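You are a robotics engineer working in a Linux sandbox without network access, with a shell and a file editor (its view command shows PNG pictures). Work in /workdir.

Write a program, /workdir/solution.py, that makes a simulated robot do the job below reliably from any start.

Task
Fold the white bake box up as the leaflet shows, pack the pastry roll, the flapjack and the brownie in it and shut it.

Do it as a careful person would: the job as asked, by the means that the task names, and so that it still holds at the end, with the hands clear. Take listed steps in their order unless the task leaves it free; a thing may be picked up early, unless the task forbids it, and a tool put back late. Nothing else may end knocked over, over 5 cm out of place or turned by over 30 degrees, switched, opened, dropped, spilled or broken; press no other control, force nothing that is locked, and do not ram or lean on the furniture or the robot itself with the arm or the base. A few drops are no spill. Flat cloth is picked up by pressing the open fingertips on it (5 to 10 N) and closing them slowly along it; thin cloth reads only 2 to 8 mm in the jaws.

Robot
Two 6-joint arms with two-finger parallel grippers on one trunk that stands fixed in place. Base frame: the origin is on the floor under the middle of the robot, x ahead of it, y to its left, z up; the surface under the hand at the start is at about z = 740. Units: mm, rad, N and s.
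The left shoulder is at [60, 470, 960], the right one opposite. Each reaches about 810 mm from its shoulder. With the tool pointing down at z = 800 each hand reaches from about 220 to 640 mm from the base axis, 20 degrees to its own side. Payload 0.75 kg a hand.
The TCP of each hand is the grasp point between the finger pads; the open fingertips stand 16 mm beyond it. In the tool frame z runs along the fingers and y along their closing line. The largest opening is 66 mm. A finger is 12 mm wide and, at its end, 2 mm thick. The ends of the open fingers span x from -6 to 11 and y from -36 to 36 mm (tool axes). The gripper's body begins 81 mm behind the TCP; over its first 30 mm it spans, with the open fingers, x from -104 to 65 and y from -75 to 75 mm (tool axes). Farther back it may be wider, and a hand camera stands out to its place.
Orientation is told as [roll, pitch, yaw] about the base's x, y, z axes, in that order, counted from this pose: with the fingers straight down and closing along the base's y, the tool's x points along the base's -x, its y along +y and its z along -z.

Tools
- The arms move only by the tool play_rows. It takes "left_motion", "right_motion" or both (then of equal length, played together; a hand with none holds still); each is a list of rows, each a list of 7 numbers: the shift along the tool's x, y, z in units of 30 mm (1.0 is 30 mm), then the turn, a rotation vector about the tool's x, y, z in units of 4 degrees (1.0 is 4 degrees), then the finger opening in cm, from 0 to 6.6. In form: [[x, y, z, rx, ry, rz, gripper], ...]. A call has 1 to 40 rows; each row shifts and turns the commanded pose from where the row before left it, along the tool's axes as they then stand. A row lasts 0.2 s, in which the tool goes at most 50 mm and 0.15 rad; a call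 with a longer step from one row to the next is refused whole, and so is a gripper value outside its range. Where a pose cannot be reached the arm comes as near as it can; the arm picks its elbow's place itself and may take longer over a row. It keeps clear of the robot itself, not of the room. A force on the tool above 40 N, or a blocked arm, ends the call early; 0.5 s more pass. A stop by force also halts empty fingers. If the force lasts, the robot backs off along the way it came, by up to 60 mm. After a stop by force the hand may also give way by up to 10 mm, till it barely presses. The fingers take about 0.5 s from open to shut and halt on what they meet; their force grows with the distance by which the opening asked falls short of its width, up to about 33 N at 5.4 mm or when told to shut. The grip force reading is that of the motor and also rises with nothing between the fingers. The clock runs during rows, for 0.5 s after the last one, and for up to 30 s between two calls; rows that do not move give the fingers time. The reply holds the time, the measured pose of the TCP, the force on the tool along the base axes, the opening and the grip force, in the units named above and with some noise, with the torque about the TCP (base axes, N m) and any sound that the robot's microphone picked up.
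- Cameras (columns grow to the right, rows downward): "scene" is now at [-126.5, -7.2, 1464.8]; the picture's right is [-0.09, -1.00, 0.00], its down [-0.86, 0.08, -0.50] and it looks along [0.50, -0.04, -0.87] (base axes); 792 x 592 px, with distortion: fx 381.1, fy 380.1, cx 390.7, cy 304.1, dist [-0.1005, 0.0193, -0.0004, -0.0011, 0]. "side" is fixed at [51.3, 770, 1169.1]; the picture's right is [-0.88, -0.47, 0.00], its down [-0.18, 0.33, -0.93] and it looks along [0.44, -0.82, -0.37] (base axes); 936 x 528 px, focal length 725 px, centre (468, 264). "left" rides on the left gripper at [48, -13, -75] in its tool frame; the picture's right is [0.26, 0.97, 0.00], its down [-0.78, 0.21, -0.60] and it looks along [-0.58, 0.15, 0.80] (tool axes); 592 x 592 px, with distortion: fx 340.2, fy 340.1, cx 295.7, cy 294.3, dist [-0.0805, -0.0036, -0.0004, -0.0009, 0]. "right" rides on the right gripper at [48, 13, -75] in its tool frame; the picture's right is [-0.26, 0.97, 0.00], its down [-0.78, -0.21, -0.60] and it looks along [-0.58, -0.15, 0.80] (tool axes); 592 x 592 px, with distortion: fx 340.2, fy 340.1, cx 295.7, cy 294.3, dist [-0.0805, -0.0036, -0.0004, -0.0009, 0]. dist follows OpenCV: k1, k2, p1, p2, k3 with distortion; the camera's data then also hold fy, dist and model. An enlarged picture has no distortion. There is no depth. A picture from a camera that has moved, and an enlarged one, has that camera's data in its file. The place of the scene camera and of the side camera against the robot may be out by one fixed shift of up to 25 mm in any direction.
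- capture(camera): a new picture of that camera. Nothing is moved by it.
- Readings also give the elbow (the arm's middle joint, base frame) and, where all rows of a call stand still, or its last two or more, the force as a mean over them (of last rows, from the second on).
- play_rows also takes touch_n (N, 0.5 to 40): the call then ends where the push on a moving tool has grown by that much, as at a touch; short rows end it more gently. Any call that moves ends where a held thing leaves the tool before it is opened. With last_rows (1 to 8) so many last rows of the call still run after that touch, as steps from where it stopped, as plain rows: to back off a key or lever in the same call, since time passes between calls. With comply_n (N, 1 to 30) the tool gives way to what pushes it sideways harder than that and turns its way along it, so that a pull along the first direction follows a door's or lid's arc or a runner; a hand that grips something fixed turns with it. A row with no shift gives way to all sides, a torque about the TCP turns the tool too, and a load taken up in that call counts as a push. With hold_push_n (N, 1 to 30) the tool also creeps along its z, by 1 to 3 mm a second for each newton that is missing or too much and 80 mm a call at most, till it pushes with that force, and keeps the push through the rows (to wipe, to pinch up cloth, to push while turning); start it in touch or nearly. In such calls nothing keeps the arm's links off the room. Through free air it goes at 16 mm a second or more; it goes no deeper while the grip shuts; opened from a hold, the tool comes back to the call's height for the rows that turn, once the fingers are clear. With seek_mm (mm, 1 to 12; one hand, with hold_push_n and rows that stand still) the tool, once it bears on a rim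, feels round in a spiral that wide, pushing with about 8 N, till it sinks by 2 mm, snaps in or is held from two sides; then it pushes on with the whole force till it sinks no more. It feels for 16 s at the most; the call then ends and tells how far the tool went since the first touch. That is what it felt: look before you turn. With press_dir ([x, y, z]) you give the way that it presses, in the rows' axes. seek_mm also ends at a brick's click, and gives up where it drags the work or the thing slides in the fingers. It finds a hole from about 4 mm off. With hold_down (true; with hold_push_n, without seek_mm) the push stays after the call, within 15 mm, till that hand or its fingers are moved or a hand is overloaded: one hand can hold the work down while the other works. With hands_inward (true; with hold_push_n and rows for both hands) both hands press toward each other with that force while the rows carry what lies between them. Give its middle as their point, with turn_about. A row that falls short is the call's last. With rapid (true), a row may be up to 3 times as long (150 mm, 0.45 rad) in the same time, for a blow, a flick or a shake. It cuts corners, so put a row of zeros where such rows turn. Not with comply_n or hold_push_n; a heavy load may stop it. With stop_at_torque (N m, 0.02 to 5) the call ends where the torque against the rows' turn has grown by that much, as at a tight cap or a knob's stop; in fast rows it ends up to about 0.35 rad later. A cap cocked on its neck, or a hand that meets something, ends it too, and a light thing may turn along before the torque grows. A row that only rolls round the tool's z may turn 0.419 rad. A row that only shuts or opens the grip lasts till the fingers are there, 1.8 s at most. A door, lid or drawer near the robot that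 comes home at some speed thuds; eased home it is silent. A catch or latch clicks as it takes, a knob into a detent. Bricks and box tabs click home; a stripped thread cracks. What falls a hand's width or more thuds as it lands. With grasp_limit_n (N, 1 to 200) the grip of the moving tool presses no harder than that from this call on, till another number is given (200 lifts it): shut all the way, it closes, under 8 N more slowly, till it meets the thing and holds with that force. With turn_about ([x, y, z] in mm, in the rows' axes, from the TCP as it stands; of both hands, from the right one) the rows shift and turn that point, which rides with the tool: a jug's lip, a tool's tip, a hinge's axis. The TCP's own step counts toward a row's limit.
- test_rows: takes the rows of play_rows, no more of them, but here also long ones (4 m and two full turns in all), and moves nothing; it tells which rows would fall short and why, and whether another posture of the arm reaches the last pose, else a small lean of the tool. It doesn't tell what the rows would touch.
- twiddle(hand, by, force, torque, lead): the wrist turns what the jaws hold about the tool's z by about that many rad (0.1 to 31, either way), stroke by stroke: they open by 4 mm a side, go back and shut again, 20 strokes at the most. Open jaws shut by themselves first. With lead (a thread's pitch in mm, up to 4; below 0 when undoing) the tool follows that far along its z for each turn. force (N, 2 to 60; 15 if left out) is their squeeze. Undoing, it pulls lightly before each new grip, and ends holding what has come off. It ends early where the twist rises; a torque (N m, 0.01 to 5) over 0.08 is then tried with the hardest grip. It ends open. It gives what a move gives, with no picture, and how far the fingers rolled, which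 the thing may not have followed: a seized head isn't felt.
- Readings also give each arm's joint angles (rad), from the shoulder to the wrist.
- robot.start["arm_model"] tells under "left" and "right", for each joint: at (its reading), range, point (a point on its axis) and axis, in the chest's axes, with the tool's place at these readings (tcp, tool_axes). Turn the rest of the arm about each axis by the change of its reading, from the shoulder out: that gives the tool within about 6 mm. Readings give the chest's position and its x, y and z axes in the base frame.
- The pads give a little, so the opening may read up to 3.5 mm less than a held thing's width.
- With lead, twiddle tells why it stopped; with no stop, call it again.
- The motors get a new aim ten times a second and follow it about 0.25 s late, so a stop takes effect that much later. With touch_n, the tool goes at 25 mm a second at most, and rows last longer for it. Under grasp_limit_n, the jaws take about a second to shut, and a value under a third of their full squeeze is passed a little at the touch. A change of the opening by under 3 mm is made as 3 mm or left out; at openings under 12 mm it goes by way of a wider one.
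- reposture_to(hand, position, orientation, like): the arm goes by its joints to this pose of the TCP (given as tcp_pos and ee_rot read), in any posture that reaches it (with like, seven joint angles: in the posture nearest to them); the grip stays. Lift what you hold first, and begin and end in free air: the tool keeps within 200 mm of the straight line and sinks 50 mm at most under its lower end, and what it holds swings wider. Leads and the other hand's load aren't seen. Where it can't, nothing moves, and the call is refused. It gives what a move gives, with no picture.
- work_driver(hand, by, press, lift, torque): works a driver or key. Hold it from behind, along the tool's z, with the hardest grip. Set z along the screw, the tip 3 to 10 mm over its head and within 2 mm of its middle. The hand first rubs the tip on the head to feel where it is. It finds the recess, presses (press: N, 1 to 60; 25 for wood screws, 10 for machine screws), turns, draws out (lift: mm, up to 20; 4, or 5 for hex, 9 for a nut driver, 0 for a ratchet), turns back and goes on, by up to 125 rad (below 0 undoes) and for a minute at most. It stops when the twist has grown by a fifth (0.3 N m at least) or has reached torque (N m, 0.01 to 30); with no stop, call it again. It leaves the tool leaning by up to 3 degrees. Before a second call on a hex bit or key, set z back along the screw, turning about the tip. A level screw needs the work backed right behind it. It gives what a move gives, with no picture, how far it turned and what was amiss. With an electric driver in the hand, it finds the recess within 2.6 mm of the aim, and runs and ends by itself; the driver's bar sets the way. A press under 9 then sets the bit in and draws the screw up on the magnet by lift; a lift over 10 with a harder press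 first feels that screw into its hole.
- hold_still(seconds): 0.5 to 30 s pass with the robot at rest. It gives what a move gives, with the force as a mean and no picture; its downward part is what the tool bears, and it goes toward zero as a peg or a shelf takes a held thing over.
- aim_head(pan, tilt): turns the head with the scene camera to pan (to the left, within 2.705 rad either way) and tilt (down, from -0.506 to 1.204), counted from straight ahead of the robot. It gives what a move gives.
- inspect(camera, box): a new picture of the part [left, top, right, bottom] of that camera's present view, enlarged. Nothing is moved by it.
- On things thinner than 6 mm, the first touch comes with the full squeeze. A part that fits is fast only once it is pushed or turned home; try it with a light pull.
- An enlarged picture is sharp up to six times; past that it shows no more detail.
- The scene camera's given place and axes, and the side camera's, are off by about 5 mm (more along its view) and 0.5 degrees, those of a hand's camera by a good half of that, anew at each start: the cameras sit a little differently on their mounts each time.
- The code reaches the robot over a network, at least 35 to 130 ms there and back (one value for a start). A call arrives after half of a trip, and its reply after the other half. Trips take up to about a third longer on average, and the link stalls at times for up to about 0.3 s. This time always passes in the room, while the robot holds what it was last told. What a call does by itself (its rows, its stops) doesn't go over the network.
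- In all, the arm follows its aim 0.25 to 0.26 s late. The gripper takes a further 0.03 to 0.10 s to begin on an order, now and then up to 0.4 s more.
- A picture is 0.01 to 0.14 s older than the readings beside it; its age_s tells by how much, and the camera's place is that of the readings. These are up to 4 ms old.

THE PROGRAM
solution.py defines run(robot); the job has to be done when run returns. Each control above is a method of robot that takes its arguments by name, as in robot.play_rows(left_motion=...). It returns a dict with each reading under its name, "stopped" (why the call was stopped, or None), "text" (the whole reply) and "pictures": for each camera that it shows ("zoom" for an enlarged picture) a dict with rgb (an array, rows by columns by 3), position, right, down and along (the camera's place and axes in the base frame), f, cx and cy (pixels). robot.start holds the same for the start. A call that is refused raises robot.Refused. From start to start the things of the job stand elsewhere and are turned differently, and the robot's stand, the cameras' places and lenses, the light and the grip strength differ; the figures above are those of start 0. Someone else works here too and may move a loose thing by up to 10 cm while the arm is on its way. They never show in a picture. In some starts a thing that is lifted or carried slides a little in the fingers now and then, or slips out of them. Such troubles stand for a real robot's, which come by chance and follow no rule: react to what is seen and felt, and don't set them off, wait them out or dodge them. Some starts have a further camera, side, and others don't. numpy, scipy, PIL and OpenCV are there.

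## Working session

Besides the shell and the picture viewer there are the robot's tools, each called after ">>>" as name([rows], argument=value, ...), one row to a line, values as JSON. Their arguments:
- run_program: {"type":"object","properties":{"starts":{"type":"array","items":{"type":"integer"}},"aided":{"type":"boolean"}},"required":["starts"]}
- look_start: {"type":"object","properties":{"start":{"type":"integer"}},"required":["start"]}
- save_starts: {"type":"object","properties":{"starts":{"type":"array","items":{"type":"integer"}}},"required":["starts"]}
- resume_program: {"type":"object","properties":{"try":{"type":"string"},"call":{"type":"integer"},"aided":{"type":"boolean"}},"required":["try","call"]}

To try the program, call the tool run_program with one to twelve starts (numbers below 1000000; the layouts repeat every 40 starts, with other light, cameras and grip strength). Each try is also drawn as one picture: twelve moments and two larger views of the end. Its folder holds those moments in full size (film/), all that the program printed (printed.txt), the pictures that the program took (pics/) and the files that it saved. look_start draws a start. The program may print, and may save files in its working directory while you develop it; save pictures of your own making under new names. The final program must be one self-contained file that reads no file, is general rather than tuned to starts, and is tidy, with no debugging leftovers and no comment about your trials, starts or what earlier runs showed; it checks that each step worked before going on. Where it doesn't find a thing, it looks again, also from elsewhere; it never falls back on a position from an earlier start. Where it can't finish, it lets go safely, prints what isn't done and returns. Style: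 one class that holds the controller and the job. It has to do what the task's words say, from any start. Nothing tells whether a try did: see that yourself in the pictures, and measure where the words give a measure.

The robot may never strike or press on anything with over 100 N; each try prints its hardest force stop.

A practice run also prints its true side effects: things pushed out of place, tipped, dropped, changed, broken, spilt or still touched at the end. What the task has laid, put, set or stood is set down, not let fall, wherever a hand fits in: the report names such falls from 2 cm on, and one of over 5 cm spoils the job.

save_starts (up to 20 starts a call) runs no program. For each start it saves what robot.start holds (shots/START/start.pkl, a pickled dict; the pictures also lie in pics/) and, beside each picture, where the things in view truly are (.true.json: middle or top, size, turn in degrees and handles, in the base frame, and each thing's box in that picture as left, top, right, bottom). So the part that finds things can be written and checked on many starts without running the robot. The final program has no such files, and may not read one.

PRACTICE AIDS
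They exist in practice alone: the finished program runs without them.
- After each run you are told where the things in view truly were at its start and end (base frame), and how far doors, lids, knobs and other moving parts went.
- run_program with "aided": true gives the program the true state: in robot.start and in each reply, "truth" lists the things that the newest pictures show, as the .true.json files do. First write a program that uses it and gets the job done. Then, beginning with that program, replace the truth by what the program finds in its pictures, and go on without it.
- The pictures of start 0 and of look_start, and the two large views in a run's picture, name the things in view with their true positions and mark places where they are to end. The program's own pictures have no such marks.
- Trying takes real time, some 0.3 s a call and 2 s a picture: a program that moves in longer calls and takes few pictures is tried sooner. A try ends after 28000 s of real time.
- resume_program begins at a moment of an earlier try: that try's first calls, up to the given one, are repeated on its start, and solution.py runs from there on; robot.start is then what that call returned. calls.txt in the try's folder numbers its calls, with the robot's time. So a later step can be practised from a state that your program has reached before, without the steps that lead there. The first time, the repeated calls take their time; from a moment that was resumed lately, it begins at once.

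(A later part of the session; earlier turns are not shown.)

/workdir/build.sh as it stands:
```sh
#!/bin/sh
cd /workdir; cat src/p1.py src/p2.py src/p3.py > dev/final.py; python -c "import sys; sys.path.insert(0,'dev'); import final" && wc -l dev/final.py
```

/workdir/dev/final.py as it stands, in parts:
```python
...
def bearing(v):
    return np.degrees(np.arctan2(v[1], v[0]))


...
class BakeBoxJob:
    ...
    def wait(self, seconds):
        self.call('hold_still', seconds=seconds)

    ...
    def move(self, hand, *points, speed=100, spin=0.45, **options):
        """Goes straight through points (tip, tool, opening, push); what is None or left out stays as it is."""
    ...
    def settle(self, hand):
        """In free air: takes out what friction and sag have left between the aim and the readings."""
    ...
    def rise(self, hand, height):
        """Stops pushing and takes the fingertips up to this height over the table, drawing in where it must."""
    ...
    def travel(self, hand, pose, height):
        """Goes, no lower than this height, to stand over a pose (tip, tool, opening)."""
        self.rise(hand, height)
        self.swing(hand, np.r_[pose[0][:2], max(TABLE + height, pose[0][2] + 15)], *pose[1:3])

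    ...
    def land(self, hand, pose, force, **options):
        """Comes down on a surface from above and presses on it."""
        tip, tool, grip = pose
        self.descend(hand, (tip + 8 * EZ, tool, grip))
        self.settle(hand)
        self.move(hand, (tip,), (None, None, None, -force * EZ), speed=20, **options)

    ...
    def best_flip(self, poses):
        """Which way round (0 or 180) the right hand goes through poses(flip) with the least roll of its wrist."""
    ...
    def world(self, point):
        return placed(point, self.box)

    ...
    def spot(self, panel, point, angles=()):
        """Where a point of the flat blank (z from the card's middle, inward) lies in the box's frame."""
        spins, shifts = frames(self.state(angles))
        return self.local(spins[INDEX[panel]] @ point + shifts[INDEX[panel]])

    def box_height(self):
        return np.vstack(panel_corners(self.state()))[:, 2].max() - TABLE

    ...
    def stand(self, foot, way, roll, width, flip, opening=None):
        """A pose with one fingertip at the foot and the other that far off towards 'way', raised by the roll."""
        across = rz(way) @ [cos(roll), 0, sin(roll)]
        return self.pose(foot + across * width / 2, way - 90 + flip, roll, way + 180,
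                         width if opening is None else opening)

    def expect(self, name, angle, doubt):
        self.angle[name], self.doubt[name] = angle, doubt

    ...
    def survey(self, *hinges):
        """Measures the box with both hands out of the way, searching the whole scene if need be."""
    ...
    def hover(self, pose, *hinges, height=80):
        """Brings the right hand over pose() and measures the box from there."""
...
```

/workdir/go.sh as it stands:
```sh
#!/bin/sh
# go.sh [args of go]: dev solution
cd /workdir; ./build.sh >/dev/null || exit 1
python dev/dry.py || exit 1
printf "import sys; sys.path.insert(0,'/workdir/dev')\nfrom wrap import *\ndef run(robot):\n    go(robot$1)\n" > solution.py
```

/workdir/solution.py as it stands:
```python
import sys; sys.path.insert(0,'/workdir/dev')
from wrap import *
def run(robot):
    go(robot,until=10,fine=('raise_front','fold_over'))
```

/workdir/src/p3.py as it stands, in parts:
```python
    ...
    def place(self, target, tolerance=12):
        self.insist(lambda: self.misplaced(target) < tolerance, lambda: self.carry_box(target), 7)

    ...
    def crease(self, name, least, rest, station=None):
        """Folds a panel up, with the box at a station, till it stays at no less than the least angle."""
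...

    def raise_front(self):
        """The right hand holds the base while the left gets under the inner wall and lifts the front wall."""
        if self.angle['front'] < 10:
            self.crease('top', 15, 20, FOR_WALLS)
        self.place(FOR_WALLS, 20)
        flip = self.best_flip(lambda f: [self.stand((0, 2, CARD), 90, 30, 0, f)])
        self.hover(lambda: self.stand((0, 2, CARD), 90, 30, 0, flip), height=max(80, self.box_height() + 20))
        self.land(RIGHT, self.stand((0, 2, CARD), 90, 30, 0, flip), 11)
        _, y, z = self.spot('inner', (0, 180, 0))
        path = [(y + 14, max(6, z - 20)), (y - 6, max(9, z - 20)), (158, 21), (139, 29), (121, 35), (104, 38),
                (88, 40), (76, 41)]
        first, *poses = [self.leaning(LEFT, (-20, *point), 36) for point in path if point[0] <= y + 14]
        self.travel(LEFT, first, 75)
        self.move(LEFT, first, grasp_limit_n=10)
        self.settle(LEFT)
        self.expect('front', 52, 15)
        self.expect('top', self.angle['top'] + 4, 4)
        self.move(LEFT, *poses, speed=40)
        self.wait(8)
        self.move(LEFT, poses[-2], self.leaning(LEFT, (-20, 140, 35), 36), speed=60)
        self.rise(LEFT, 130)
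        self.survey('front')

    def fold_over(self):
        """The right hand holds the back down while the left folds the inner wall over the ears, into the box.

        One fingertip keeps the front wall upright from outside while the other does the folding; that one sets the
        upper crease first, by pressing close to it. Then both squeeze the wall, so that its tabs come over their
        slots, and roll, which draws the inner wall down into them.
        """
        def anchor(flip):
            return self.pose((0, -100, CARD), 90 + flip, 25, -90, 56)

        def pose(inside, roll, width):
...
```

>>> run_program(starts=[0,4,39,3], aided=true)

```text
start 0: the program ran to its end; ended at 1301 s after 564 calls; force stops 4, the hardest at 40 N; side effects: none; picture: runs/069_start0/film.png
truly, at the start (base frame, mm): white bake box middle [388.0, -37.0, 741.0], turned -176.0 degrees; pastry roll middle [545.0, 222.0, 758.0], turned -106.0 degrees; white bake box inside top [389.0, -39.0, 743.0], turned -176.0 degrees; flapjack middle [474.0, 248.0, 755.0], turned -115.0 degrees; brownie middle [401.0, 275.0, 756.0], turned -102.0 degrees; white bake box right side middle [272.0, -46.0, 741.0], turned to 0.0 degrees (shut 90.0, open 0.0); white bake box back wall middle [396.0, -136.0, 741.0], turned to -0.0 degrees (shut 90.0, open 0.0); white bake box front wall middle [381.0, 63.0, 741.0], turned to -0.0 degrees (shut 90.0, open 0.0); white bake box right back ear middle [279.0, -145.0, 741.0], turned to 0.0 degrees (shut 90.0, open 0.0); orange t-shirt middle [534.0, 554.0, 775.0], its own corners (two of the hem, then the upper outer ends) [[593.0, 579.0, 741.0], [543.0, 531.0, 741.0], [428.0, 565.0, 741.0], [509.0, 593.0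, 741.0]], the middle of its top edge [518.0, 575.0, 817.0], 17% lying open; baking sheet middle [474.0, 248.0, 744.0], turned -110.0 degrees; white bake box right front ear middle [264.0, 54.0, 741.0], turned to -0.0 degrees (shut 90.0, open 0.0); white bake box wall top middle [379.0, 91.0, 741.0], turned to -0.0 degrees (shut 90.0, open 0.0); white bake box left side middle [505.0, -28.0, 741.0], turned to 0.0 degrees (shut 90.0, open 0.0); white bake box inner wall middle [377.0, 120.0, 741.0], turned to -0.0 degrees (shut 90.0, open 0.0); white bake box left back ear middle [513.0, -127.0, 741.0], turned to 0.0 degrees (shut 90.0, open 0.0)
truly, at the end (base frame, mm): white bake box middle [393.0, -252.0, 741.0], turned 179.0 degrees; pastry roll middle [545.0, 222.0, 758.0], turned -106.0 degrees; white bake box inside top [393.0, -253.0, 743.0], turned 179.0 degrees; flapjack middle [474.0, 248.0, 755.0], turned -115.0 degrees; brownie middle [401.0, 275.0, 756.0], turned -102.0 degrees; white bake box lid flap middle [387.0, -536.0, 741.0], turned to 0.0 degrees (shut 90.0, open 0.0); white bake box right lid wing middle [283.0, -447.0, 742.0], turned to 0.2 degrees (shut 90.0, open 0.0); white bake box lid middle [389.0, -446.0, 741.0], turned to -0.0 degrees (shut 90.0, open 0.0); orange t-shirt middle [534.0, 554.0, 775.0], its own corners (two of the hem, then the upper outer ends) [[593.0, 579.0, 741.0], [543.0, 531.0, 741.0], [428.0, 565.0, 741.0], [509.0, 593.0, 741.0]], the middle of its top edge [518.0, 575.0, 817.0], 17% lying open; white bake box right back ear middle [326.0, -322.0, 770.0], turned to 89.0 degrees (shut 90.0, open 0.0); white bake box left lid wing middle [495.0, -451.0, 742.0], turned to 0.2 degrees (shut 90.0, open 0.0); white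 bake box back wall middle [391.0, -352.0, 741.0], turned to 0.0 degrees (shut 90.0, open 0.0); white bake box left back ear middle [457.0, -325.0, 770.0], turned to 88.3 degrees (shut 90.0, open 0.0); lens cloth middle [487.0, -776.0, 756.0], its own corners [[459.0, -701.0, 741.0], [468.0, -782.0, 741.0], [552.0, -892.0, 741.0], [429.0, -802.0, 741.0]], 24% lying open; baking sheet middle [474.0, 248.0, 744.0], turned -110.0 degrees; white bake box right side middle [299.0, -250.0, 767.0], turned to 83.4 degrees (shut 90.0, open 0.0)
truly, parts that move: white bake box right side turns from 90 (shut) to 0 (open) degrees: 0 at the start, 0 to 140.7 on the way, 83.4 at the end; white bake box back wall turns from 90 (shut) to 0 (open) degrees: -0 at the start, -0.9 to 0.4 on the way, 0 at the end; white bake box front wall turns from 90 (shut) to 0 (open) degrees: -0 at the start, -2.1 to 0.5 on the way, 0.3 at the end; white bake box right back ear turns from 90 (shut) to 0 (open) degrees: 0 at the start, -9.6 to 152.1 on the way, 89 at the end; white bake box right front ear turns from 90 (shut) to 0 (open) degrees: -0 at the start, -9.4 to 142 on the way, 83.2 at the end; white bake box wall top turns from 90 (shut) to 0 (open) degrees: -0 at the start, -0.4 to 44 on the way, 22.2 at the end; white bake box left side turns from 90 (shut) to 0 (open) degrees: 0 at the start, 0 to 142.7 on the way, 84.4 at the end; white bake box inner wall turns from 90 (shut) to 0 (open) degrees: -0 at the start, -2 to 14.5 on the way, 1 at the end
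[401] trying again, as stopped in row 3 (left hand): the force on the tool passed its limit at 40 N (the readings are from after the stop); the commanded pose is now the measured one
[433] trying again, as stopped in row 3 (left hand): the force on the tool passed its limit at 40 N (the readings are from after the stop); the commanded pose is now the measured one
[500] trying again, as stopped in row 3 (left hand): the force on the tool passed its limit at 40 N (the readings are from after the stop); the commanded pose is now the measured one
[546] trying again, as stopped in row 3 (left hand): the force on the tool passed its limit at 40 N (the readings are from after the stop); the commanded pose is now the measured one
[560] stopped, as 4 tries did not do it; not done: raise the front wall, lock the front wall
ended at step 9 call 564 time 1301.0

start 4: the program ran to its end; ended at 1426 s after 609 calls; force stops 1, the hardest at 40 N; side effects: none; picture: runs/069_start4/film.png
truly, at the start (base frame, mm): white bake box middle [480.0, -137.0, 741.0], turned -173.0 degrees; pastry roll middle [571.0, 193.0, 758.0], turned -68.0 degrees; white bake box inside top [480.0, -139.0, 743.0], turned -173.0 degrees; flapjack middle [500.0, 169.0, 755.0], turned -77.0 degrees; brownie middle [426.0, 145.0, 756.0], turned -64.0 degrees; white bake box right side middle [364.0, -151.0, 741.0], turned to 0.0 degrees (shut 90.0, open 0.0); white bake box right back ear middle [376.0, -250.0, 741.0], turned to 0.0 degrees (shut 90.0, open 0.0); white bake box back wall middle [492.0, -236.0, 741.0], turned to -0.0 degrees (shut 90.0, open 0.0); white bake box right front ear middle [352.0, -52.0, 741.0], turned to -0.0 degrees (shut 90.0, open 0.0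); white bake box right lid wing middle [398.0, -346.0, 741.0], turned to 0.0 degrees (shut 90.0, open 0.0); white bake box front wall middle [468.0, -38.0, 741.0], turned to -0.0 degrees (shut 90.0, open 0.0); white bake box wall top middle [465.0, -9.0, 741.0], turned to -0.0 degrees (shut 90.0, open 0.0); white bake box lid middle [503.0, -330.0, 741.0], turned to 0.0 degrees (shut 90.0, open 0.0); white bake box inner wall middle [462.0, 19.0, 741.0], turned to -0.0 degrees (shut 90.0, open 0.0); baking sheet middle [500.0, 169.0, 744.0], turned -72.0 degrees; white bake box left side middle [597.0, -123.0, 741.0], turned to 0.0 degrees (shut 90.0, open 0.0)
truly, at the end (base frame, mm): white bake box middle [388.0, -234.0, 741.0], turned 179.0 degrees; pastry roll middle [571.0, 193.0, 758.0], turned -68.0 degrees; white bake box inside top [388.0, -236.0, 743.0], turned 179.0 degrees; flapjack middle [500.0, 169.0, 755.0], turned -77.0 degrees; brownie middle [426.0, 145.0, 756.0], turned -64.0 degrees; white bake box lid flap middle [385.0, -518.0, 742.0], turned to 0.0 degrees (shut 90.0, open 0.0); white bake box right lid wing middle [279.0, -431.0, 742.0], turned to 0.1 degrees (shut 90.0, open 0.0); white bake box lid middle [386.0, -428.0, 742.0], turned to -0.0 degrees (shut 90.0, open 0.0); white bake box left lid wing middle [492.0, -433.0, 742.0], turned to 0.2 degrees (shut 90.0, open 0.0); white bake box right back ear middle [321.0, -305.0, 770.0], turned to 88.6 degrees (shut 90.0, open 0.0); orange t-shirt middle [584.0, 454.0, 775.0], its own corners (two of the hem, then the upper outer ends) [[644.0, 478.0, 741.0], [593.0, 431.0, 741.0], [478.0, 465.0, 741.0], [560.0, 493.0, 741.0]], the middle of its top edge [568.0, 475.0, 817.0], 17% lying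 open; white bake box back wall middle [387.0, -334.0, 742.0], turned to 0.0 degrees (shut 90.0, open 0.0); white bake box left back ear middle [452.0, -306.0, 770.0], turned to 88.6 degrees (shut 90.0, open 0.0); white bake box right side middle [293.0, -233.0, 767.0], turned to 83.2 degrees (shut 90.0, open 0.0); white bake box left side middle [481.0, -235.0, 767.0], turned to 84.7 degrees (shut 90.0, open 0.0); baking sheet middle [500.0, 169.0, 744.0], turned -72.0 degrees
truly, parts that move: white bake box right side turns from 90 (shut) to 0 (open) degrees: 0 at the start, 0 to 140.4 on the way, 83.2 at the end; white bake box right back ear turns from 90 (shut) to 0 (open) degrees: 0 at the start, -8.9 to 152.1 on the way, 88.6 at the end; white bake box back wall turns from 90 (shut) to 0 (open) degrees: -0 at the start, -0.9 to 0.3 on the way, 0 at the end; white bake box right front ear turns from 90 (shut) to 0 (open) degrees: -0 at the start, -8.7 to 142.3 on the way, 82.9 at the end; white bake box right lid wing turns from 90 (shut) to 0 (open) degrees: 0 at the start, 0 to 0.2 on the way, 0.1 at the end; white bake box front wall turns from 90 (shut) to 0 (open) degrees: -0 at the start, -1.8 to 13.2 on the way, 0 at the end; white bake box wall top turns from 90 (shut) to 0 (open) degrees: -0 at the start, -0.5 to 25.8 on the way, 7.8 at the end; white bake box lid turns from 90 (shut) to 0 (open) degrees: 0 at the start, -0.1 to 0.2 on the way, -0 at the end
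[474] trying again, as stopped in row 3 (left hand): the force on the tool passed its limit at 40 N (the readings are from after the stop); the commanded pose is now the measured one
[605] stopped, as 4 tries did not do it; not done: raise the front wall, lock the front wall
ended at step 9 call 609 time 1426.1

start 39: the program ran to its end; ended at 1173 s after 481 calls; force stops 0; side effects: none; picture: runs/069_start39/film.png
truly, at the start (base frame, mm): white bake box middle [423.0, -261.0, 741.0], turned 153.0 degrees; pastry roll middle [309.0, 189.0, 758.0], turned 11.0 degrees; white bake box inside top [422.0, -262.0, 743.0], turned 153.0 degrees; flapjack middle [318.0, 114.0, 755.0], turned 2.0 degrees; brownie middle [327.0, 37.0, 756.0], turned 15.0 degrees; baking sheet middle [318.0, 114.0, 744.0], turned 7.0 degrees; white bake box right front ear middle [365.0, -118.0, 741.0], turned to -0.0 degrees (shut 90.0, open 0.0); white bake box right side middle [318.0, -207.0, 741.0], turned to 0.0 degrees (shut 90.0, open 0.0); white bake box front wall middle [468.0, -172.0, 741.0], turned to -0.0 degrees (shut 90.0, open 0.0); white bake box right back ear middle [273.0, -295.0, 741.0], turned to 0.0 degrees (shut 90.0, open 0.0); white bake box wall top middle [482.0, -146.0, 741.0], turned to -0.0 degrees (shut 90.0, open 0.0); white bake box inner wall middle [495.0, -121.0, 741.0], turned to -0.0 degrees (shut 90.0, open 0.0); white bake box back wall middle [377.0, -349.0, 741.0], turned to -0.0 degrees (shut 90.0, open 0.0); white bake box right lid wing middle [237.0, -387.0, 741.0], turned to 0.0 degrees (shut 90.0, open 0.0); white bake box left front ear middle [572.0, -226.0, 741.0], turned to -0.0 degrees (shut 90.0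, open 0.0); white bake box left side middle [527.0, -315.0, 741.0], turned to 0.0 degrees (shut 90.0, open 0.0)
truly, at the end (base frame, mm): white bake box middle [393.0, -232.0, 742.0], turned 179.0 degrees; pastry roll middle [309.0, 189.0, 758.0], turned 11.0 degrees; white bake box inside top [393.0, -234.0, 743.0], turned 179.0 degrees; flapjack middle [318.0, 114.0, 755.0], turned 2.0 degrees; brownie middle [327.0, 37.0, 756.0], turned 15.0 degrees; white bake box lid flap middle [389.0, -517.0, 741.0], turned to 0.0 degrees (shut 90.0, open 0.0); white bake box right lid wing middle [283.0, -428.0, 742.0], turned to 0.2 degrees (shut 90.0, open 0.0); white bake box lid middle [390.0, -427.0, 741.0], turned to 0.0 degrees (shut 90.0, open 0.0); orange t-shirt middle [534.0, 404.0, 775.0], its own corners (two of the hem, then the upper outer ends) [[594.0, 428.0, 741.0], [543.0, 381.0, 741.0], [428.0, 415.0, 741.0], [510.0, 443.0, 741.0]], the middle of its top edge [518.0, 425.0, 817.0], 17% lying open; white bake box left lid wing middle [496.0, -431.0, 742.0], turned to 0.1 degrees (shut 90.0, open 0.0); white bake box right back ear middle [326.0, -302.0, 770.0], turned to 89.6 degrees (shut 90.0, open 0.0); white bake box back wall middle [391.0, -332.0, 742.0], turned to -0.0 degrees (shut 90.0, open 0.0); white bake box left back ear middle [457.0, -304.0, 769.0], turned to 89.8 degrees (shut 90.0, open 0.0); white bake box right side middle [298.0, -231.0, 767.0], turned to 83.7 degrees (shut 90.0, open 0.0); white bake box left side middle [486.0, -234.0, 767.0], turned to 85.0 degrees (shut 90.0, open 0.0); white bake box right front ear middle [329.0, -158.0, 770.0], turned to 84.7 degrees (shut 90.0, open 0.0)
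truly, parts that move: white bake box right front ear turns from 90 (shut) to 0 (open) degrees: -0 at the start, -10.9 to 143.1 on the way, 84.7 at the end; white bake box right side turns from 90 (shut) to 0 (open) degrees: 0 at the start, 0 to 141.4 on the way, 83.7 at the end; white bake box front wall turns from 90 (shut) to 0 (open) degrees: -0 at the start, -2.2 to 10.1 on the way, 0 at the end; white bake box right back ear turns from 90 (shut) to 0 (open) degrees: 0 at the start, -11.1 to 152.3 on the way, 89.6 at the end; white bake box wall top turns from 90 (shut) to 0 (open) degrees: -0 at the start, -0.5 to 130 on the way, 76.4 at the end; white bake box inner wall turns from 90 (shut) to 0 (open) degrees: -0 at the start, -0 to 20.8 on the way, 8.6 at the end; white bake box back wall turns from 90 (shut) to 0 (open) degrees: -0 at the start, -1 to 0.3 on the way, -0 at the end; white bake box right lid wing turns from 90 (shut) to 0 (open) degrees: 0 at the start, 0 to 0.3 on the way, 0.2 at the end
[477] stopped, as 4 tries did not do it; not done: raise the front wall, lock the front wall
ended at step 9 call 481 time 1172.8

start 3: the program ran to its end; ended at 1345 s after 562 calls; force stops 0; side effects: none; picture: runs/069_start3/film.png
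truly, at the start (base frame, mm): white bake box middle [444.0, -196.0, 741.0], turned 24.0 degrees; pastry roll middle [509.0, 335.0, 758.0], turned -6.0 degrees; white bake box inside top [443.0, -194.0, 743.0], turned 24.0 degrees; flapjack middle [496.0, 262.0, 755.0], turned -15.0 degrees; brownie middle [483.0, 185.0, 756.0], turned -2.0 degrees; white bake box left lid wing middle [267.0, -58.0, 741.0], turned to 0.0 degrees (shut 90.0, open 0.0); white bake box left back ear middle [297.0, -152.0, 741.0], turned to 0.0 degrees (shut 90.0, open 0.0); baking sheet middle [496.0, 262.0, 744.0], turned -10.0 degrees; white bake box lid middle [366.0, -18.0, 741.0], turned to 0.0 degrees (shut 90.0, open 0.0); white bake box lid flap middle [330.0, 64.0, 741.0], turned to 0.0 degrees (shut 90.0, open 0.0); white bake box back wall middle [404.0, -105.0, 741.0], turned to -0.0 degrees (shut 90.0, open 0.0); white bake box left side middle [336.0, -243.0, 741.0], turned to 0.0 degrees (shut 90.0, open 0.0); white bake box right lid wing middle [462.0, 27.0, 741.0], turned to 0.0 degrees (shut 90.0, open 0.0); white bake box right back ear middle [511.0, -58.0, 741.0], turned to 0.0 degrees (shut 90.0, open 0.0); white bake box left front ear middle [377.0, -335.0, 741.0], turned to -0.0 degrees (shut 90.0, open 0.0); white bake box right side middle [551.0, -149.0, 741.0], turned to 0.0 degrees (shut 90.0, open 0.0)
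truly, at the end (base frame, mm): white bake box middle [393.0, -231.0, 742.0], turned -179.0 degrees; pastry roll middle [509.0, 335.0, 758.0], turned -6.0 degrees; white bake box inside top [393.0, -233.0, 743.0], turned -179.0 degrees; flapjack middle [496.0, 262.0, 755.0], turned -15.0 degrees; brownie middle [483.0, 185.0, 756.0], turned -2.0 degrees; white bake box lid flap middle [396.0, -515.0, 741.0], turned to 0.0 degrees (shut 90.0, open 0.0); white bake box right lid wing middle [289.0, -429.0, 742.0], turned to 0.1 degrees (shut 90.0, open 0.0); white bake box lid middle [395.0, -425.0, 741.0], turned to 0.0 degrees (shut 90.0, open 0.0); white bake box right back ear middle [328.0, -302.0, 770.0], turned to 89.7 degrees (shut 90.0, open 0.0); white bake box left lid wing middle [502.0, -427.0, 742.0], turned to 0.1 degrees (shut 90.0, open 0.0); orange t-shirt middle [584.0, 554.0, 775.0], its own corners (two of the hem, then the upper outer ends) [[643.0, 579.0, 741.0], [593.0, 531.0, 741.0], [478.0, 565.0, 741.0], [559.0, 593.0, 741.0]], the middle of its top edge [568.0, 575.0, 817.0], 17% lying open; white bake box back wall middle [394.0, -331.0, 741.0], turned to -0.0 degrees (shut 90.0, open 0.0); white bake box left back ear middle [461.0, -301.0, 771.0], turned to 89.3 degrees (shut 90.0, open 0.0); baking sheet middle [496.0, 262.0, 744.0], turned -10.0 degrees; lens cloth middle [537.0, -776.0, 756.0], its own corners [[509.0, -701.0, 741.0], [518.0, -782.0, 741.0], [602.0, -892.0, 741.0], [479.0, -802.0, 741.0]], 24% lying open; white bake box right side middle [299.0, -232.0, 767.0], turned to 83.5 degrees (shut 90.0, open 0.0)
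truly, parts that move: white bake box left lid wing turns from 90 (shut) to 0 (open) degrees: 0 at the start, 0 to 0.2 on the way, 0.1 at the end; white bake box left back ear turns from 90 (shut) to 0 (open) degrees: 0 at the start, -6.7 to 152 on the way, 89.3 at the end; white bake box lid turns from 90 (shut) to 0 (open) degrees: 0 at the start, -0.1 to 0.2 on the way, 0 at the end; white bake box lid flap turns from 90 (shut) to 0 (open) degrees: 0 at the start, 0 to 0 on the way, 0 at the end; white bake box back wall turns from 90 (shut) to 0 (open) degrees: -0 at the start, -0.4 to 0.7 on the way, -0 at the end; white bake box left side turns from 90 (shut) to 0 (open) degrees: 0 at the start, 0 to 139.3 on the way, 82.1 at the end; white bake box right lid wing turns from 90 (shut) to 0 (open) degrees: 0 at the start, 0 to 0.3 on the way, 0.1 at the end; white bake box right back ear turns from 90 (shut) to 0 (open) degrees: 0 at the start, -10.1 to 152.8 on the way, 89.7 at the end
[558] stopped, as 4 tries did not do it; not done: raise the front wall, lock the front wall
ended at step 9 call 562 time 1345.0
```

```bash
cd /workdir && for s in 0 39; do n=$(grep "=== 9" runs/069_start$s/log.txt | tr -d '[' | cut -d']' -f1); echo "--- $s"; ./lg 069_start$s $n $((n+85)) v | cut -c1-170; done
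```

```text
--- 0
[362] = end: LS85 LFE86 LBE89 RS83 RFE84 RBE90
[362] === 9 raise the front wall t=850
[362] * try (raise_front)
[362] * try (crease)
[363] ~swing<travel: | r -0,150,80 lag 2,-2,1 w66 g0
[365] look to r .97/.97/.97:
[366] ~descend<land: | r -0,153,10 lag 3,-1,3 w66 g0
[368] ~land<pry: | r -0,153,2 lag -1,-1,-1 w66 g0
[369] ~pry: | r 0,150,2 lag -1,-1,-0 w61 g8
[370] ~pry: to6 in6 | r 0,150,7 lag -1,-3,-1 w61 g7
[371] ~pry: to15 in14 | r -0,147,14 lag -1,-2,-0 w59 g8
[372] ~pry: to31 | r -0,142,20 lag -0,-2,1 w57 g5
[373] ~pry: to34 | r 0,141,21 lag 0,-0,1 w56 g6
[375] ~pry: to21 in4 | r 0,146,13 lag -1,0,-0 w56 g7
[376] ~pry: to16 in1 | r -0,151,14 lag -1,0,-0 w66 g0
[377] ~squeeze<pry: | r -0,151,14 lag -0,0,0 w66 g0
[378] ~pry: | r -0,153,3 lag 3,0,0 w66 g0
[379] ~rise<travel: | r -0,153,80 lag 3,1,-1 w66 g0
[380] ~swing<travel: | r -0,150,80 lag 4,0,0 w66 g0
[382] look to r .97/.97/.97: to16
[384] ~swing<travel: | r -0,2,80 lag 1,1,1 w0 g25
[386] look r .97/.97:
[387] ~descend<land: | r 0,2,11 lag -2,-2,-1 w0 g26
[391] ~land<raise_front: | r 0,2,3 lag 1,0,-0 w0 g26
[394] ~swing<travel: | l -20,192,75 lag 2,-0,1 w0 g0
[395] ~raise_front: | l -20,192,6 lag 1,-1,1 w0 g0
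[399] STOP stopped in row 3 (left hand): the force on the tool passed its limit at 40 N (the readings are from after the stop); the commanded pose is now the measured one
[401] ~raise_front: to12 in-2 | l -16,182,2 lag 0,0,0 w0 g0
[401] TROUBLE stopped in row 3 (left hand): the force on the tool passed its limit at 40 N (the readings are from after the stop); the commanded pose is now the measured 
[403] ~squeeze<withdraw: | l -16,182,2 lag 4,2,0 w10 g0
[404] ~rise<park: to14 in-0 | l -16,182,110 lag 1,-3,2 w10 g0
[407] ~swing<park: | l -55,737,210 lag 2,-2,2 w66 g0
[410] ~squeeze<withdraw: | r 3,1,4 lag -0,7,7 w26 g0
[411] ~rise<park: | r 3,1,119 lag -1,0,1 w28 g0
[413] ~swing<park: | r -97,-322,210 lag 2,-0,2 w66 g0
[415] look fr .88/.88/.98:
[415] * try (raise_front)
[417] ~swing<travel: | r 0,2,80 lag -1,1,-1 w0 g24
[419] look r .97/.96: to14
[420] ~descend<land: | r -0,2,11 lag -1,3,-1 w0 g24
[424] ~land<raise_front: | r -0,2,3 lag 0,-2,0 w0 g24
[427] ~swing<travel: | l -20,192,75 lag 1,1,1 w0 g25
[428] ~raise_front: | l -20,192,6 lag -0,0,1 w0 g25
[430] ~raise_front: to12 in-2 | l -20,172,9 lag 4,8,-7 w0 g25
[431] STOP stopped in row 3 (left hand): the force on the tool passed its limit at 40 N (the readings are from after the stop); the commanded pose is now the measured one
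[433] ~raise_front: | l -11,179,3 lag -0,0,-1 w0 g0
[433] TROUBLE stopped in row 3 (left hand): the force on the tool passed its limit at 40 N (the readings are from after the stop); the commanded pose is now the measured 
[435] ~squeeze<withdraw: | l -11,179,2 lag 2,1,1 w10 g0
[436] ~rise<park: | l -11,179,110 lag 2,1,4 w10 g0
[439] ~swing<park: | l -57,745,210 lag 1,-0,1 w66 g0
[442] ~squeeze<withdraw: | r 4,-4,4 lag 1,6,7 w26 g0
[443] ~rise<park: | r 4,-4,118 lag 1,0,-1 w28 g0
[445] ~swing<park: | r -100,-314,210 lag -0,-3,4 w66 g0
[447] look fr .78/.89/.98:
[447] * try (raise_front)
[447] * try (crease)
[447] * try (place)
--- 39
[294] = end: LS86 LFE83 LBE90 RS84 RFE85 RBE90
[294] === 9 raise the front wall t=714
[294] * try (raise_front)
[294] * try (crease)
[295] ~swing<travel: | r -0,150,80 lag 0,1,0 w66 g0
[297] look to r .98/.98/.98:
[298] ~descend<land: | r 0,153,10 lag 1,-0,0 w66 g0
[302] ~land<pry: | r 0,153,2 lag -2,-1,-2 w66 g0
[303] ~pry: | r 0,150,2 lag -2,-1,-2 w60 g8
[304] ~pry: to6 in5 | r 0,150,7 lag -3,-3,-2 w60 g7
[305] ~pry: to15 in14 | r 0,147,14 lag -3,-2,-1 w58 g7
[306] ~pry: to28 | r 0,142,20 lag -5,-2,-1 w52 g8
[307] ~pry: in16 | r 0,139,19 lag -4,0,-0 w52 g8
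[309] ~pry: to13 in10 | r -0,144,12 lag -4,-0,-1 w52 g8
[310] ~pry: to9 in4 | r -0,151,14 lag -2,0,-1 w66 g0
[311] ~squeeze<pry: | r 0,151,14 lag -2,0,-1 w66 g0
[312] ~pry: | r -0,153,3 lag -0,2,1 w66 g0
[313] ~rise<travel: | r -0,153,80 lag -0,2,-1 w66 g0
[314] ~swing<travel: | r 0,150,80 lag -1,1,-1 w66 g0
[316] look to r .97/.98/.98: to9(12) in4(0)
[316] * try (crease)
[317] ~descend<land: | r -0,152,10 lag -0,0,0 w66 g0
[321] ~land<pry: | r -0,152,2 lag -0,-1,-1 w66 g0
[322] ~pry: | r 0,149,2 lag -0,-2,-2 w59 g6
[323] ~pry: to16 in7 | r 0,148,7 lag -1,-3,-2 w59 g5
[324] ~pry: to27 in15 | r 0,145,14 lag -1,-3,-1 w57 g5
[325] ~pry: to38 in18 | r -0,141,20 lag -4,-3,-1 w53 g5
[326] ~pry: | r -0,138,19 lag -3,-0,-0 w51 g6
[328] ~pry: to23 in14 | r -0,143,12 lag -4,1,-1 w50 g10
[329] ~pry: to19 in7 | r -0,150,14 lag -3,1,-1 w66 g0
[330] ~squeeze<pry: | r 0,150,14 lag -3,1,-1 w66 g0
[331] ~pry: | r 0,152,3 lag 1,1,2 w66 g0
[332] ~rise<travel: | r 0,152,80 lag 1,1,-0 w66 g0
[333] ~swing<travel: | r 0,150,80 lag -0,1,-0 w66 g0
[335] look to r .98/.98/.98: to19(24) in7(0)
[335] * try (place)
[336] ~rise<travel: | r 1,155,85 lag 0,0,-0 w66 g0
[337] ~swing<travel: | r -94,-0,85 lag 0,-1,0 w22 g0
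[339] look r .97/.97: to19(24) in7(0)
[340] ~descend<carry_box: | r -95,-0,31 lag -1,-1,-0 w22 g0
[341] ~squeeze<carry_box: RS90 | r -95,-0,31 lag -1,-2,-2 w2 g17
[342] ~carry_box: | r -101,20,31 lag -1,-1,-1 w2 g17
[343] ~squeeze<carry_box: RS84 | r -95,-0,31 lag -1,1,-0 w22 g0
[344] ~rise<park: | r -95,-0,79 lag -0,1,-0 w22 g0
[346] ~swing<park: | r -90,-325,210 lag -2,0,1 w66 g0
[348] look .98/.98: to(24) in(0)
[350] ~swing<travel: | r -0,2,80 lag -0,-1,1 w0 g22
[352] look r .97/.97: to19(24) in7(0)
[353] ~descend<land: | r 0,2,11 lag -3,-1,0 w0 g23
[357] ~land<raise_front: | r 0,2,3 lag 1,-0,-1 w0 g23
[360] ~swing<travel: | l -20,189,75 lag 0,0,-1 w0 g25
[361] ~raise_front: | l -20,189,6 lag -0,1,-0 w0 g25
[363] ~raise_front: to16 | l -20,169,9 lag 2,9,-5 w0 g25
[364] ~raise_front: to25 in13 | l -20,158,21 lag 7,11,-5 w0 g25
[365] ~raise_front: to53 in21 | l -20,139,29 lag 8,3,5 w0 g25
[366] ~raise_front: fr10 to63 in18 | l -20,121,35 lag 5,6,-3 w0 g25
[367] ~raise_front: to94 | l -20,104,38 lag 7,6,-1 w0 g25
[368] ~raise_front: to113 in16 | l -20,88,40 lag 5,3,0 w0 g25
[369] ~raise_front: fr8 to122 LFE85 | l -20,76,41 lag 4,3,1 w0 g25
[371] ~raise_front: fr-0 to72 in9 LFE83 | l -20,140,35 lag -1,-1,-2 w0 g25
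[372] ~rise<raise_front: | l -20,140,130 lag -0,0,-1 w0 g25
[375] ~swing<park: | l -65,733,210 lag -0,-0,1 w66 g0
[377] ~rise<park: | r 0,2,121 lag 2,-2,1 w0 g23
[379] ~swing<park: | r -85,-327,210 lag 0,0,1 w66 g0
```

```bash
cd /workdir && python - <<'E'
import sys; sys.path.insert(0,'dev'); from sub import sub
s=open('src/p3.py').read()
a=s.index("    def raise_front(self):"); b=s.index("    def fold_over(self):")
s=s[:a]+'''    def raise_front(self):
        """The right hand holds the base while the left slides a finger under the inner wall and lifts the front."""
        def anchor(flip):
            return self.stand((0, -15, CARD), 90, 30, 0, flip)

        def pose(y, z, width=46):
            tool = rz(self.box[2]) @ ry(-10) @ rx(-38) @ DOWN
            return self.world((-15, y, z)) - tool[:, 1] * width / 2, tool, width

        if self.angle['front'] < 10:
            self.crease('top', 12, 20, FOR_WALLS)
        self.place(FOR_WALLS, 20)
        flip = self.best_flip(lambda f: [anchor(f)])
        self.hover(lambda: anchor(flip), height=max(80, self.box_height() + 20))
        self.land(RIGHT, anchor(flip), 11)
        _, y, z = self.spot('inner', (0, 180, -1.5))
        low = max(3.5, z - 24)
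        under = y - 0.78 * (z - low)
        reach, turn = np.hypot(under - 74, low), bearing((under - 74, low))
        path = [(74 + min(r, reach) * cos(a), min(r, reach) * sin(a))
                for r, a in ((95, 11), (87, 23), (77, 42), (73, 60), (72, 78), (72, 96)) if a > turn + 4]
        self.travel(LEFT, pose(y + 9, low, 60), 90)
        self.move(LEFT, pose(y + 9, low + 8, 60), grasp_limit_n=200)
        self.settle(LEFT)
        self.expect('front', 52, 15)
        self.expect('top', self.angle['top'] + 8, 8)
        self.move(LEFT, pose(y + 7, low, 60), pose(under, low, 60), *[pose(*point) for point in path], speed=35)
        self.wait(8)
        self.move(LEFT, pose(95, 68), pose(125, 50), pose(165, 50), speed=60)
        self.rise(LEFT, 140)
        self.survey('front')

'''+s[b:]
open('src/p3.py','w').write(s)
E
./go.sh ",('069_start0',362),until=10,fine=('raise_front','fold_over')"; ls runs/069_start0/mark* | tr '\n' ' '
```

```text
dry (388, -37, 4) 532 calls
dry (444, -196, -156) 562 calls
runs/069_start0/mark0.pkl runs/069_start0/mark100.pkl runs/069_start0/mark11.pkl runs/069_start0/mark123.pkl runs/069_start0/mark135.pkl runs/069_start0/mark148.pkl runs/069_start0/mark217.pkl runs/069_start0/mark238.pkl runs/069_start0/mark257.pkl runs/069_start0/mark274.pkl runs/069_start0/mark308.pkl runs/069_start0/mark325.pkl runs/069_start0/mark345.pkl runs/069_start0/mark362.pkl runs/069_start0/mark415.pkl runs/069_start0/mark447.pkl runs/069_start0/mark48.pkl runs/069_start0/mark514.pkl runs/069_start0/mark64.pkl runs/069_start0/mark79.pkl 
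```

>>> resume_program(try="069_start0", call=362, aided=true)

```text
start 0: the program ran to its end; ended at 1166 s after 134 calls; force stops 0; side effects: none; picture: runs/070_start0/film.png
truly, at the start (base frame, mm): white bake box middle [388.0, -37.0, 741.0], turned -176.0 degrees; pastry roll middle [545.0, 222.0, 758.0], turned -106.0 degrees; white bake box inside top [389.0, -39.0, 743.0], turned -176.0 degrees; flapjack middle [474.0, 248.0, 755.0], turned -115.0 degrees; brownie middle [401.0, 275.0, 756.0], turned -102.0 degrees; white bake box right side middle [272.0, -46.0, 741.0], turned to 0.0 degrees (shut 90.0, open 0.0); white bake box back wall middle [396.0, -136.0, 741.0], turned to -0.0 degrees (shut 90.0, open 0.0); white bake box front wall middle [381.0, 63.0, 741.0], turned to -0.0 degrees (shut 90.0, open 0.0); white bake box right back ear middle [279.0, -145.0, 741.0], turned to 0.0 degrees (shut 90.0, open 0.0); orange t-shirt middle [534.0, 554.0, 775.0], its own corners (two of the hem, then the upper outer ends) [[593.0, 579.0, 741.0], [543.0, 531.0, 741.0], [428.0, 565.0, 741.0], [509.0, 593.0, 741.0]], the middle of its top edge [518.0, 575.0, 817.0], 17% lying open; baking sheet middle [474.0, 248.0, 744.0], turned -110.0 degrees; white bake box right front ear middle [264.0, 54.0, 741.0], turned to -0.0 degrees (shut 90.0, open 0.0); white bake box wall top middle [379.0, 91.0, 741.0], turned to -0.0 degrees (shut 90.0, open 0.0); white bake box left side middle [505.0, -28.0, 741.0], turned to 0.0 degrees (shut 90.0, open 0.0); white bake box inner wall middle [377.0, 120.0, 741.0], turned to -0.0 degrees (shut 90.0, open 0.0); white bake box left back ear middle [513.0, -127.0, 741.0], turned to 0.0 degrees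 (shut 90.0, open 0.0)
truly, at the end (base frame, mm): white bake box middle [366.0, -118.0, 742.0], turned -179.0 degrees; pastry roll middle [545.0, 222.0, 758.0], turned -106.0 degrees; white bake box inside top [367.0, -119.0, 743.0], turned -179.0 degrees; flapjack middle [474.0, 248.0, 755.0], turned -115.0 degrees; brownie middle [401.0, 275.0, 756.0], turned -102.0 degrees; white bake box lid flap middle [371.0, -402.0, 741.0], turned to -0.0 degrees (shut 90.0, open 0.0); orange t-shirt middle [534.0, 554.0, 775.0], its own corners (two of the hem, then the upper outer ends) [[593.0, 579.0, 741.0], [543.0, 531.0, 741.0], [428.0, 565.0, 741.0], [509.0, 593.0, 741.0]], the middle of its top edge [518.0, 575.0, 817.0], 17% lying open; white bake box right lid wing middle [263.0, -317.0, 742.0], turned to 0.2 degrees (shut 90.0, open 0.0); white bake box lid middle [370.0, -312.0, 741.0], turned to 0.0 degrees (shut 90.0, open 0.0); lens cloth middle [487.0, -776.0, 756.0], its own corners [[459.0, -701.0, 741.0], [468.0, -782.0, 741.0], [552.0, -892.0, 741.0], [429.0, -802.0, 741.0]], 24% lying open; baking sheet middle [474.0, 248.0, 744.0], turned -110.0 degrees; white bake box left lid wing middle [476.0, -313.0, 742.0], turned to 0.3 degrees (shut 90.0, open 0.0); white bake box back wall middle [368.0, -218.0, 742.0], turned to -0.0 degrees (shut 90.0, open 0.0); white bake box right back ear middle [304.0, -190.0, 767.0], turned to 89.8 degrees (shut 90.0, open 0.0); white bake box left back ear middle [431.0, -188.0, 767.0], turned to 89.0 degrees (shut 90.0, open 0.0)
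truly, parts that move: white bake box right side turns from 90 (shut) to 0 (open) degrees: 0 at the start, 0 to 140.7 on the way, 89.3 at the end; white bake box back wall turns from 90 (shut) to 0 (open) degrees: -0 at the start, -0.9 to 4.1 on the way, -0 at the end; white bake box front wall turns from 90 (shut) to 0 (open) degrees: -0 at the start, -2.1 to 92.7 on the way, 89.4 at the end; white bake box right back ear turns from 90 (shut) to 0 (open) degrees: 0 at the start, -9.6 to 152.1 on the way, 89.8 at the end; white bake box right front ear turns from 90 (shut) to 0 (open) degrees: -0 at the start, -9.4 to 142 on the way, 89.6 at the end; white bake box wall top turns from 90 (shut) to 0 (open) degrees: -0 at the start, -0.4 to 96.9 on the way, 90.5 at the end; white bake box left side turns from 90 (shut) to 0 (open) degrees: 0 at the start, 0 to 142.7 on the way, 89.3 at the end; white bake box inner wall turns from 90 (shut) to 0 (open) degrees: -0 at the start, -0 to 109 on the way, 88.7 at the end
ended at step 11 call 496 time 1166.1
```

```bash
cd /workdir; ./lg 070_start0 383 500 v | cut -c1-170 | grep -v -E "swing<|rise<"
```

```text
[386] look r .98/.97:
[387] ~descend<land: | r -0,-15,11 lag -1,-1,1 w0 g26
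[391] ~land<raise_front: | r 0,-15,3 lag 0,0,0 w0 g26
[395] ~raise_front: | l -18,164,30 lag 0,1,-2 w60 g0
[399] ~raise_front: | l -18,162,22 lag 2,-1,1 w60 g0
[400] ~raise_front: | l -18,145,22 lag 1,1,0 w60 g0
[401] ~raise_front: fr4 | l -17,149,32 lag -2,1,-3 w46 g0
[402] ~raise_front: fr10 to25 in6 | l -17,136,48 lag 2,3,-2 w46 g1
[403] ~raise_front: fr26 to30 in8 | l -17,113,65 lag 4,4,-2 w47 g1
[404] ~raise_front: fr47 | l -17,92,77 lag 5,3,3 w46 g1
[405] ~raise_front: fr67 to25 in6 | l -17,71,84 lag 5,2,4 w46 g1
[406] ~raise_front: fr87 to23 LFE89 RFE89 | l -17,48,86 lag 4,2,3 w46 g0
[408] ~raise_front: fr68 to18 in2 LFE86 RFE85 | l -17,77,82 lag -0,-1,-4 w46 g1
[409] ~raise_front: fr49 | l -17,107,64 lag 0,-1,-2 w46 g0
[410] ~raise_front: fr44 to15 | l -17,147,64 lag -1,0,-2 w46 g0
[420] look fr .99/.99/.99: fr(44)
[420] = end: LBE89 RS82 RBE90
[420] === 10 lock the front wall t=978
[420] * try (lock_front)
[420] * try (place)
[424] look r .98/.98:
[425] ~descend<carry_box: | r -95,0,31 lag 0,2,-0 w22 g0
[426] ~squeeze<carry_box: RS89 | r -95,0,31 lag 1,-0,-2 w2 g17
[427] ~carry_box: TILT1 | r -116,119,31 lag -1,2,-0 w2 g17
[428] ~squeeze<carry_box: RS84 | r -95,-0,31 lag -2,3,0 w22 g0
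[433] look .98/.98: RS(84)
[437] look r .98/.98:
[438] ~descend<land: | r -0,-100,11 lag -1,2,0 w56 g0
[440] ~land<fold_over: | r -0,-100,3 lag 1,-0,2 w57 g2
[441] look .98/.98:
[444] ~fold_over: | l -24,168,55 lag 1,1,-1 w56 g0
[448] ~fold_over: TILT4 fr93 to47 in10 ba4 LFE117 RS82 RFE109 | l -24,56,58 lag 5,3,3 w53 g0
[449] ~fold_over: fr85 to81 in14 ba-0 LS87 LFE90 RS87 RFE90 | l -23,59,51 lag 5,4,-5 w38 g2
[450] STOP stopped in row 2 (left hand): the held thing left the tool; the commanded pose is now the measured one
[454] ~fold_over: fr89 to97 in62 RS90 | l -24,63,45 lag -2,8,-21 w28 g3
[456] ~fold_over: in59 | l -24,59,41 lag -5,10,-23 w33 g2
[457] ~fold_over: to95 in55 | l -25,58,31 lag -3,5,-13 w33 g0
[458] ~fold_over: to97 in61 LS90 | l -25,61,20 lag -1,3,-8 w27 g2
[459] ~fold_over: to76 in94 RS88 | l -25,70,16 lag -1,-2,-2 w16 g23
[460] ~fold_over: to71 in109 | l -25,71,16 lag -1,2,-3 w8 g22
[461] ~fold_over: | l -25,71,16 lag -1,2,-3 w8 g22
[462] ~fold_over: fr90 to74 in106 | l -26,72,17 lag 1,1,-4 w11 g30
[464] ~fold_over: to77 in103 | l -25,71,16 lag -4,4,-11 w12 g1
[465] ~fold_over: | l -25,71,16 lag -3,2,-6 w45 g0
[466] ~fold_over: in101 | l -25,71,16 lag -3,2,-5 w45 g0
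[477] look .94/.94: fr(89) to(82) in(98) LS(88) RS(89)
[482] look r .93/.93: to79(82) in100(98) LFE90(86) RFE90(84)
[483] ~descend<land: | r -0,69,63 lag 1,5,1 w0 g26
[487] <> heard: click, click
[487] ~land<seat_front: to81 in98 | r 0,69,55 lag -0,0,-1 w0 g25
[488] ~push<seat_front: to89 in91 | r 0,69,55 lag -0,-0,-2 w0 g26
[489] ~push<seat_front: | r 0,69,55 lag 0,-1,-2 w0 g26
[490] ~push<seat_front: to90 in89 | r 0,69,55 lag 0,-1,-2 w0 g26
[496] look .95/.95: to(90) in(90)
[496] = end: LBE89 RBE90
```

```bash
cd /workdir && python - <<'E'
import sys; sys.path.insert(0,'dev'); from sub import sub
sub('p3',"pose(95, 68), pose(125, 50), pose(165, 50), speed=60)","pose(95, 68), pose(118, 52), pose(149, 92), speed=60)")
E
./go.sh ",fine=('fold_over',)"
```

```text
dry (388, -37, 4) 532 calls
dry (444, -196, -156) 562 calls
```

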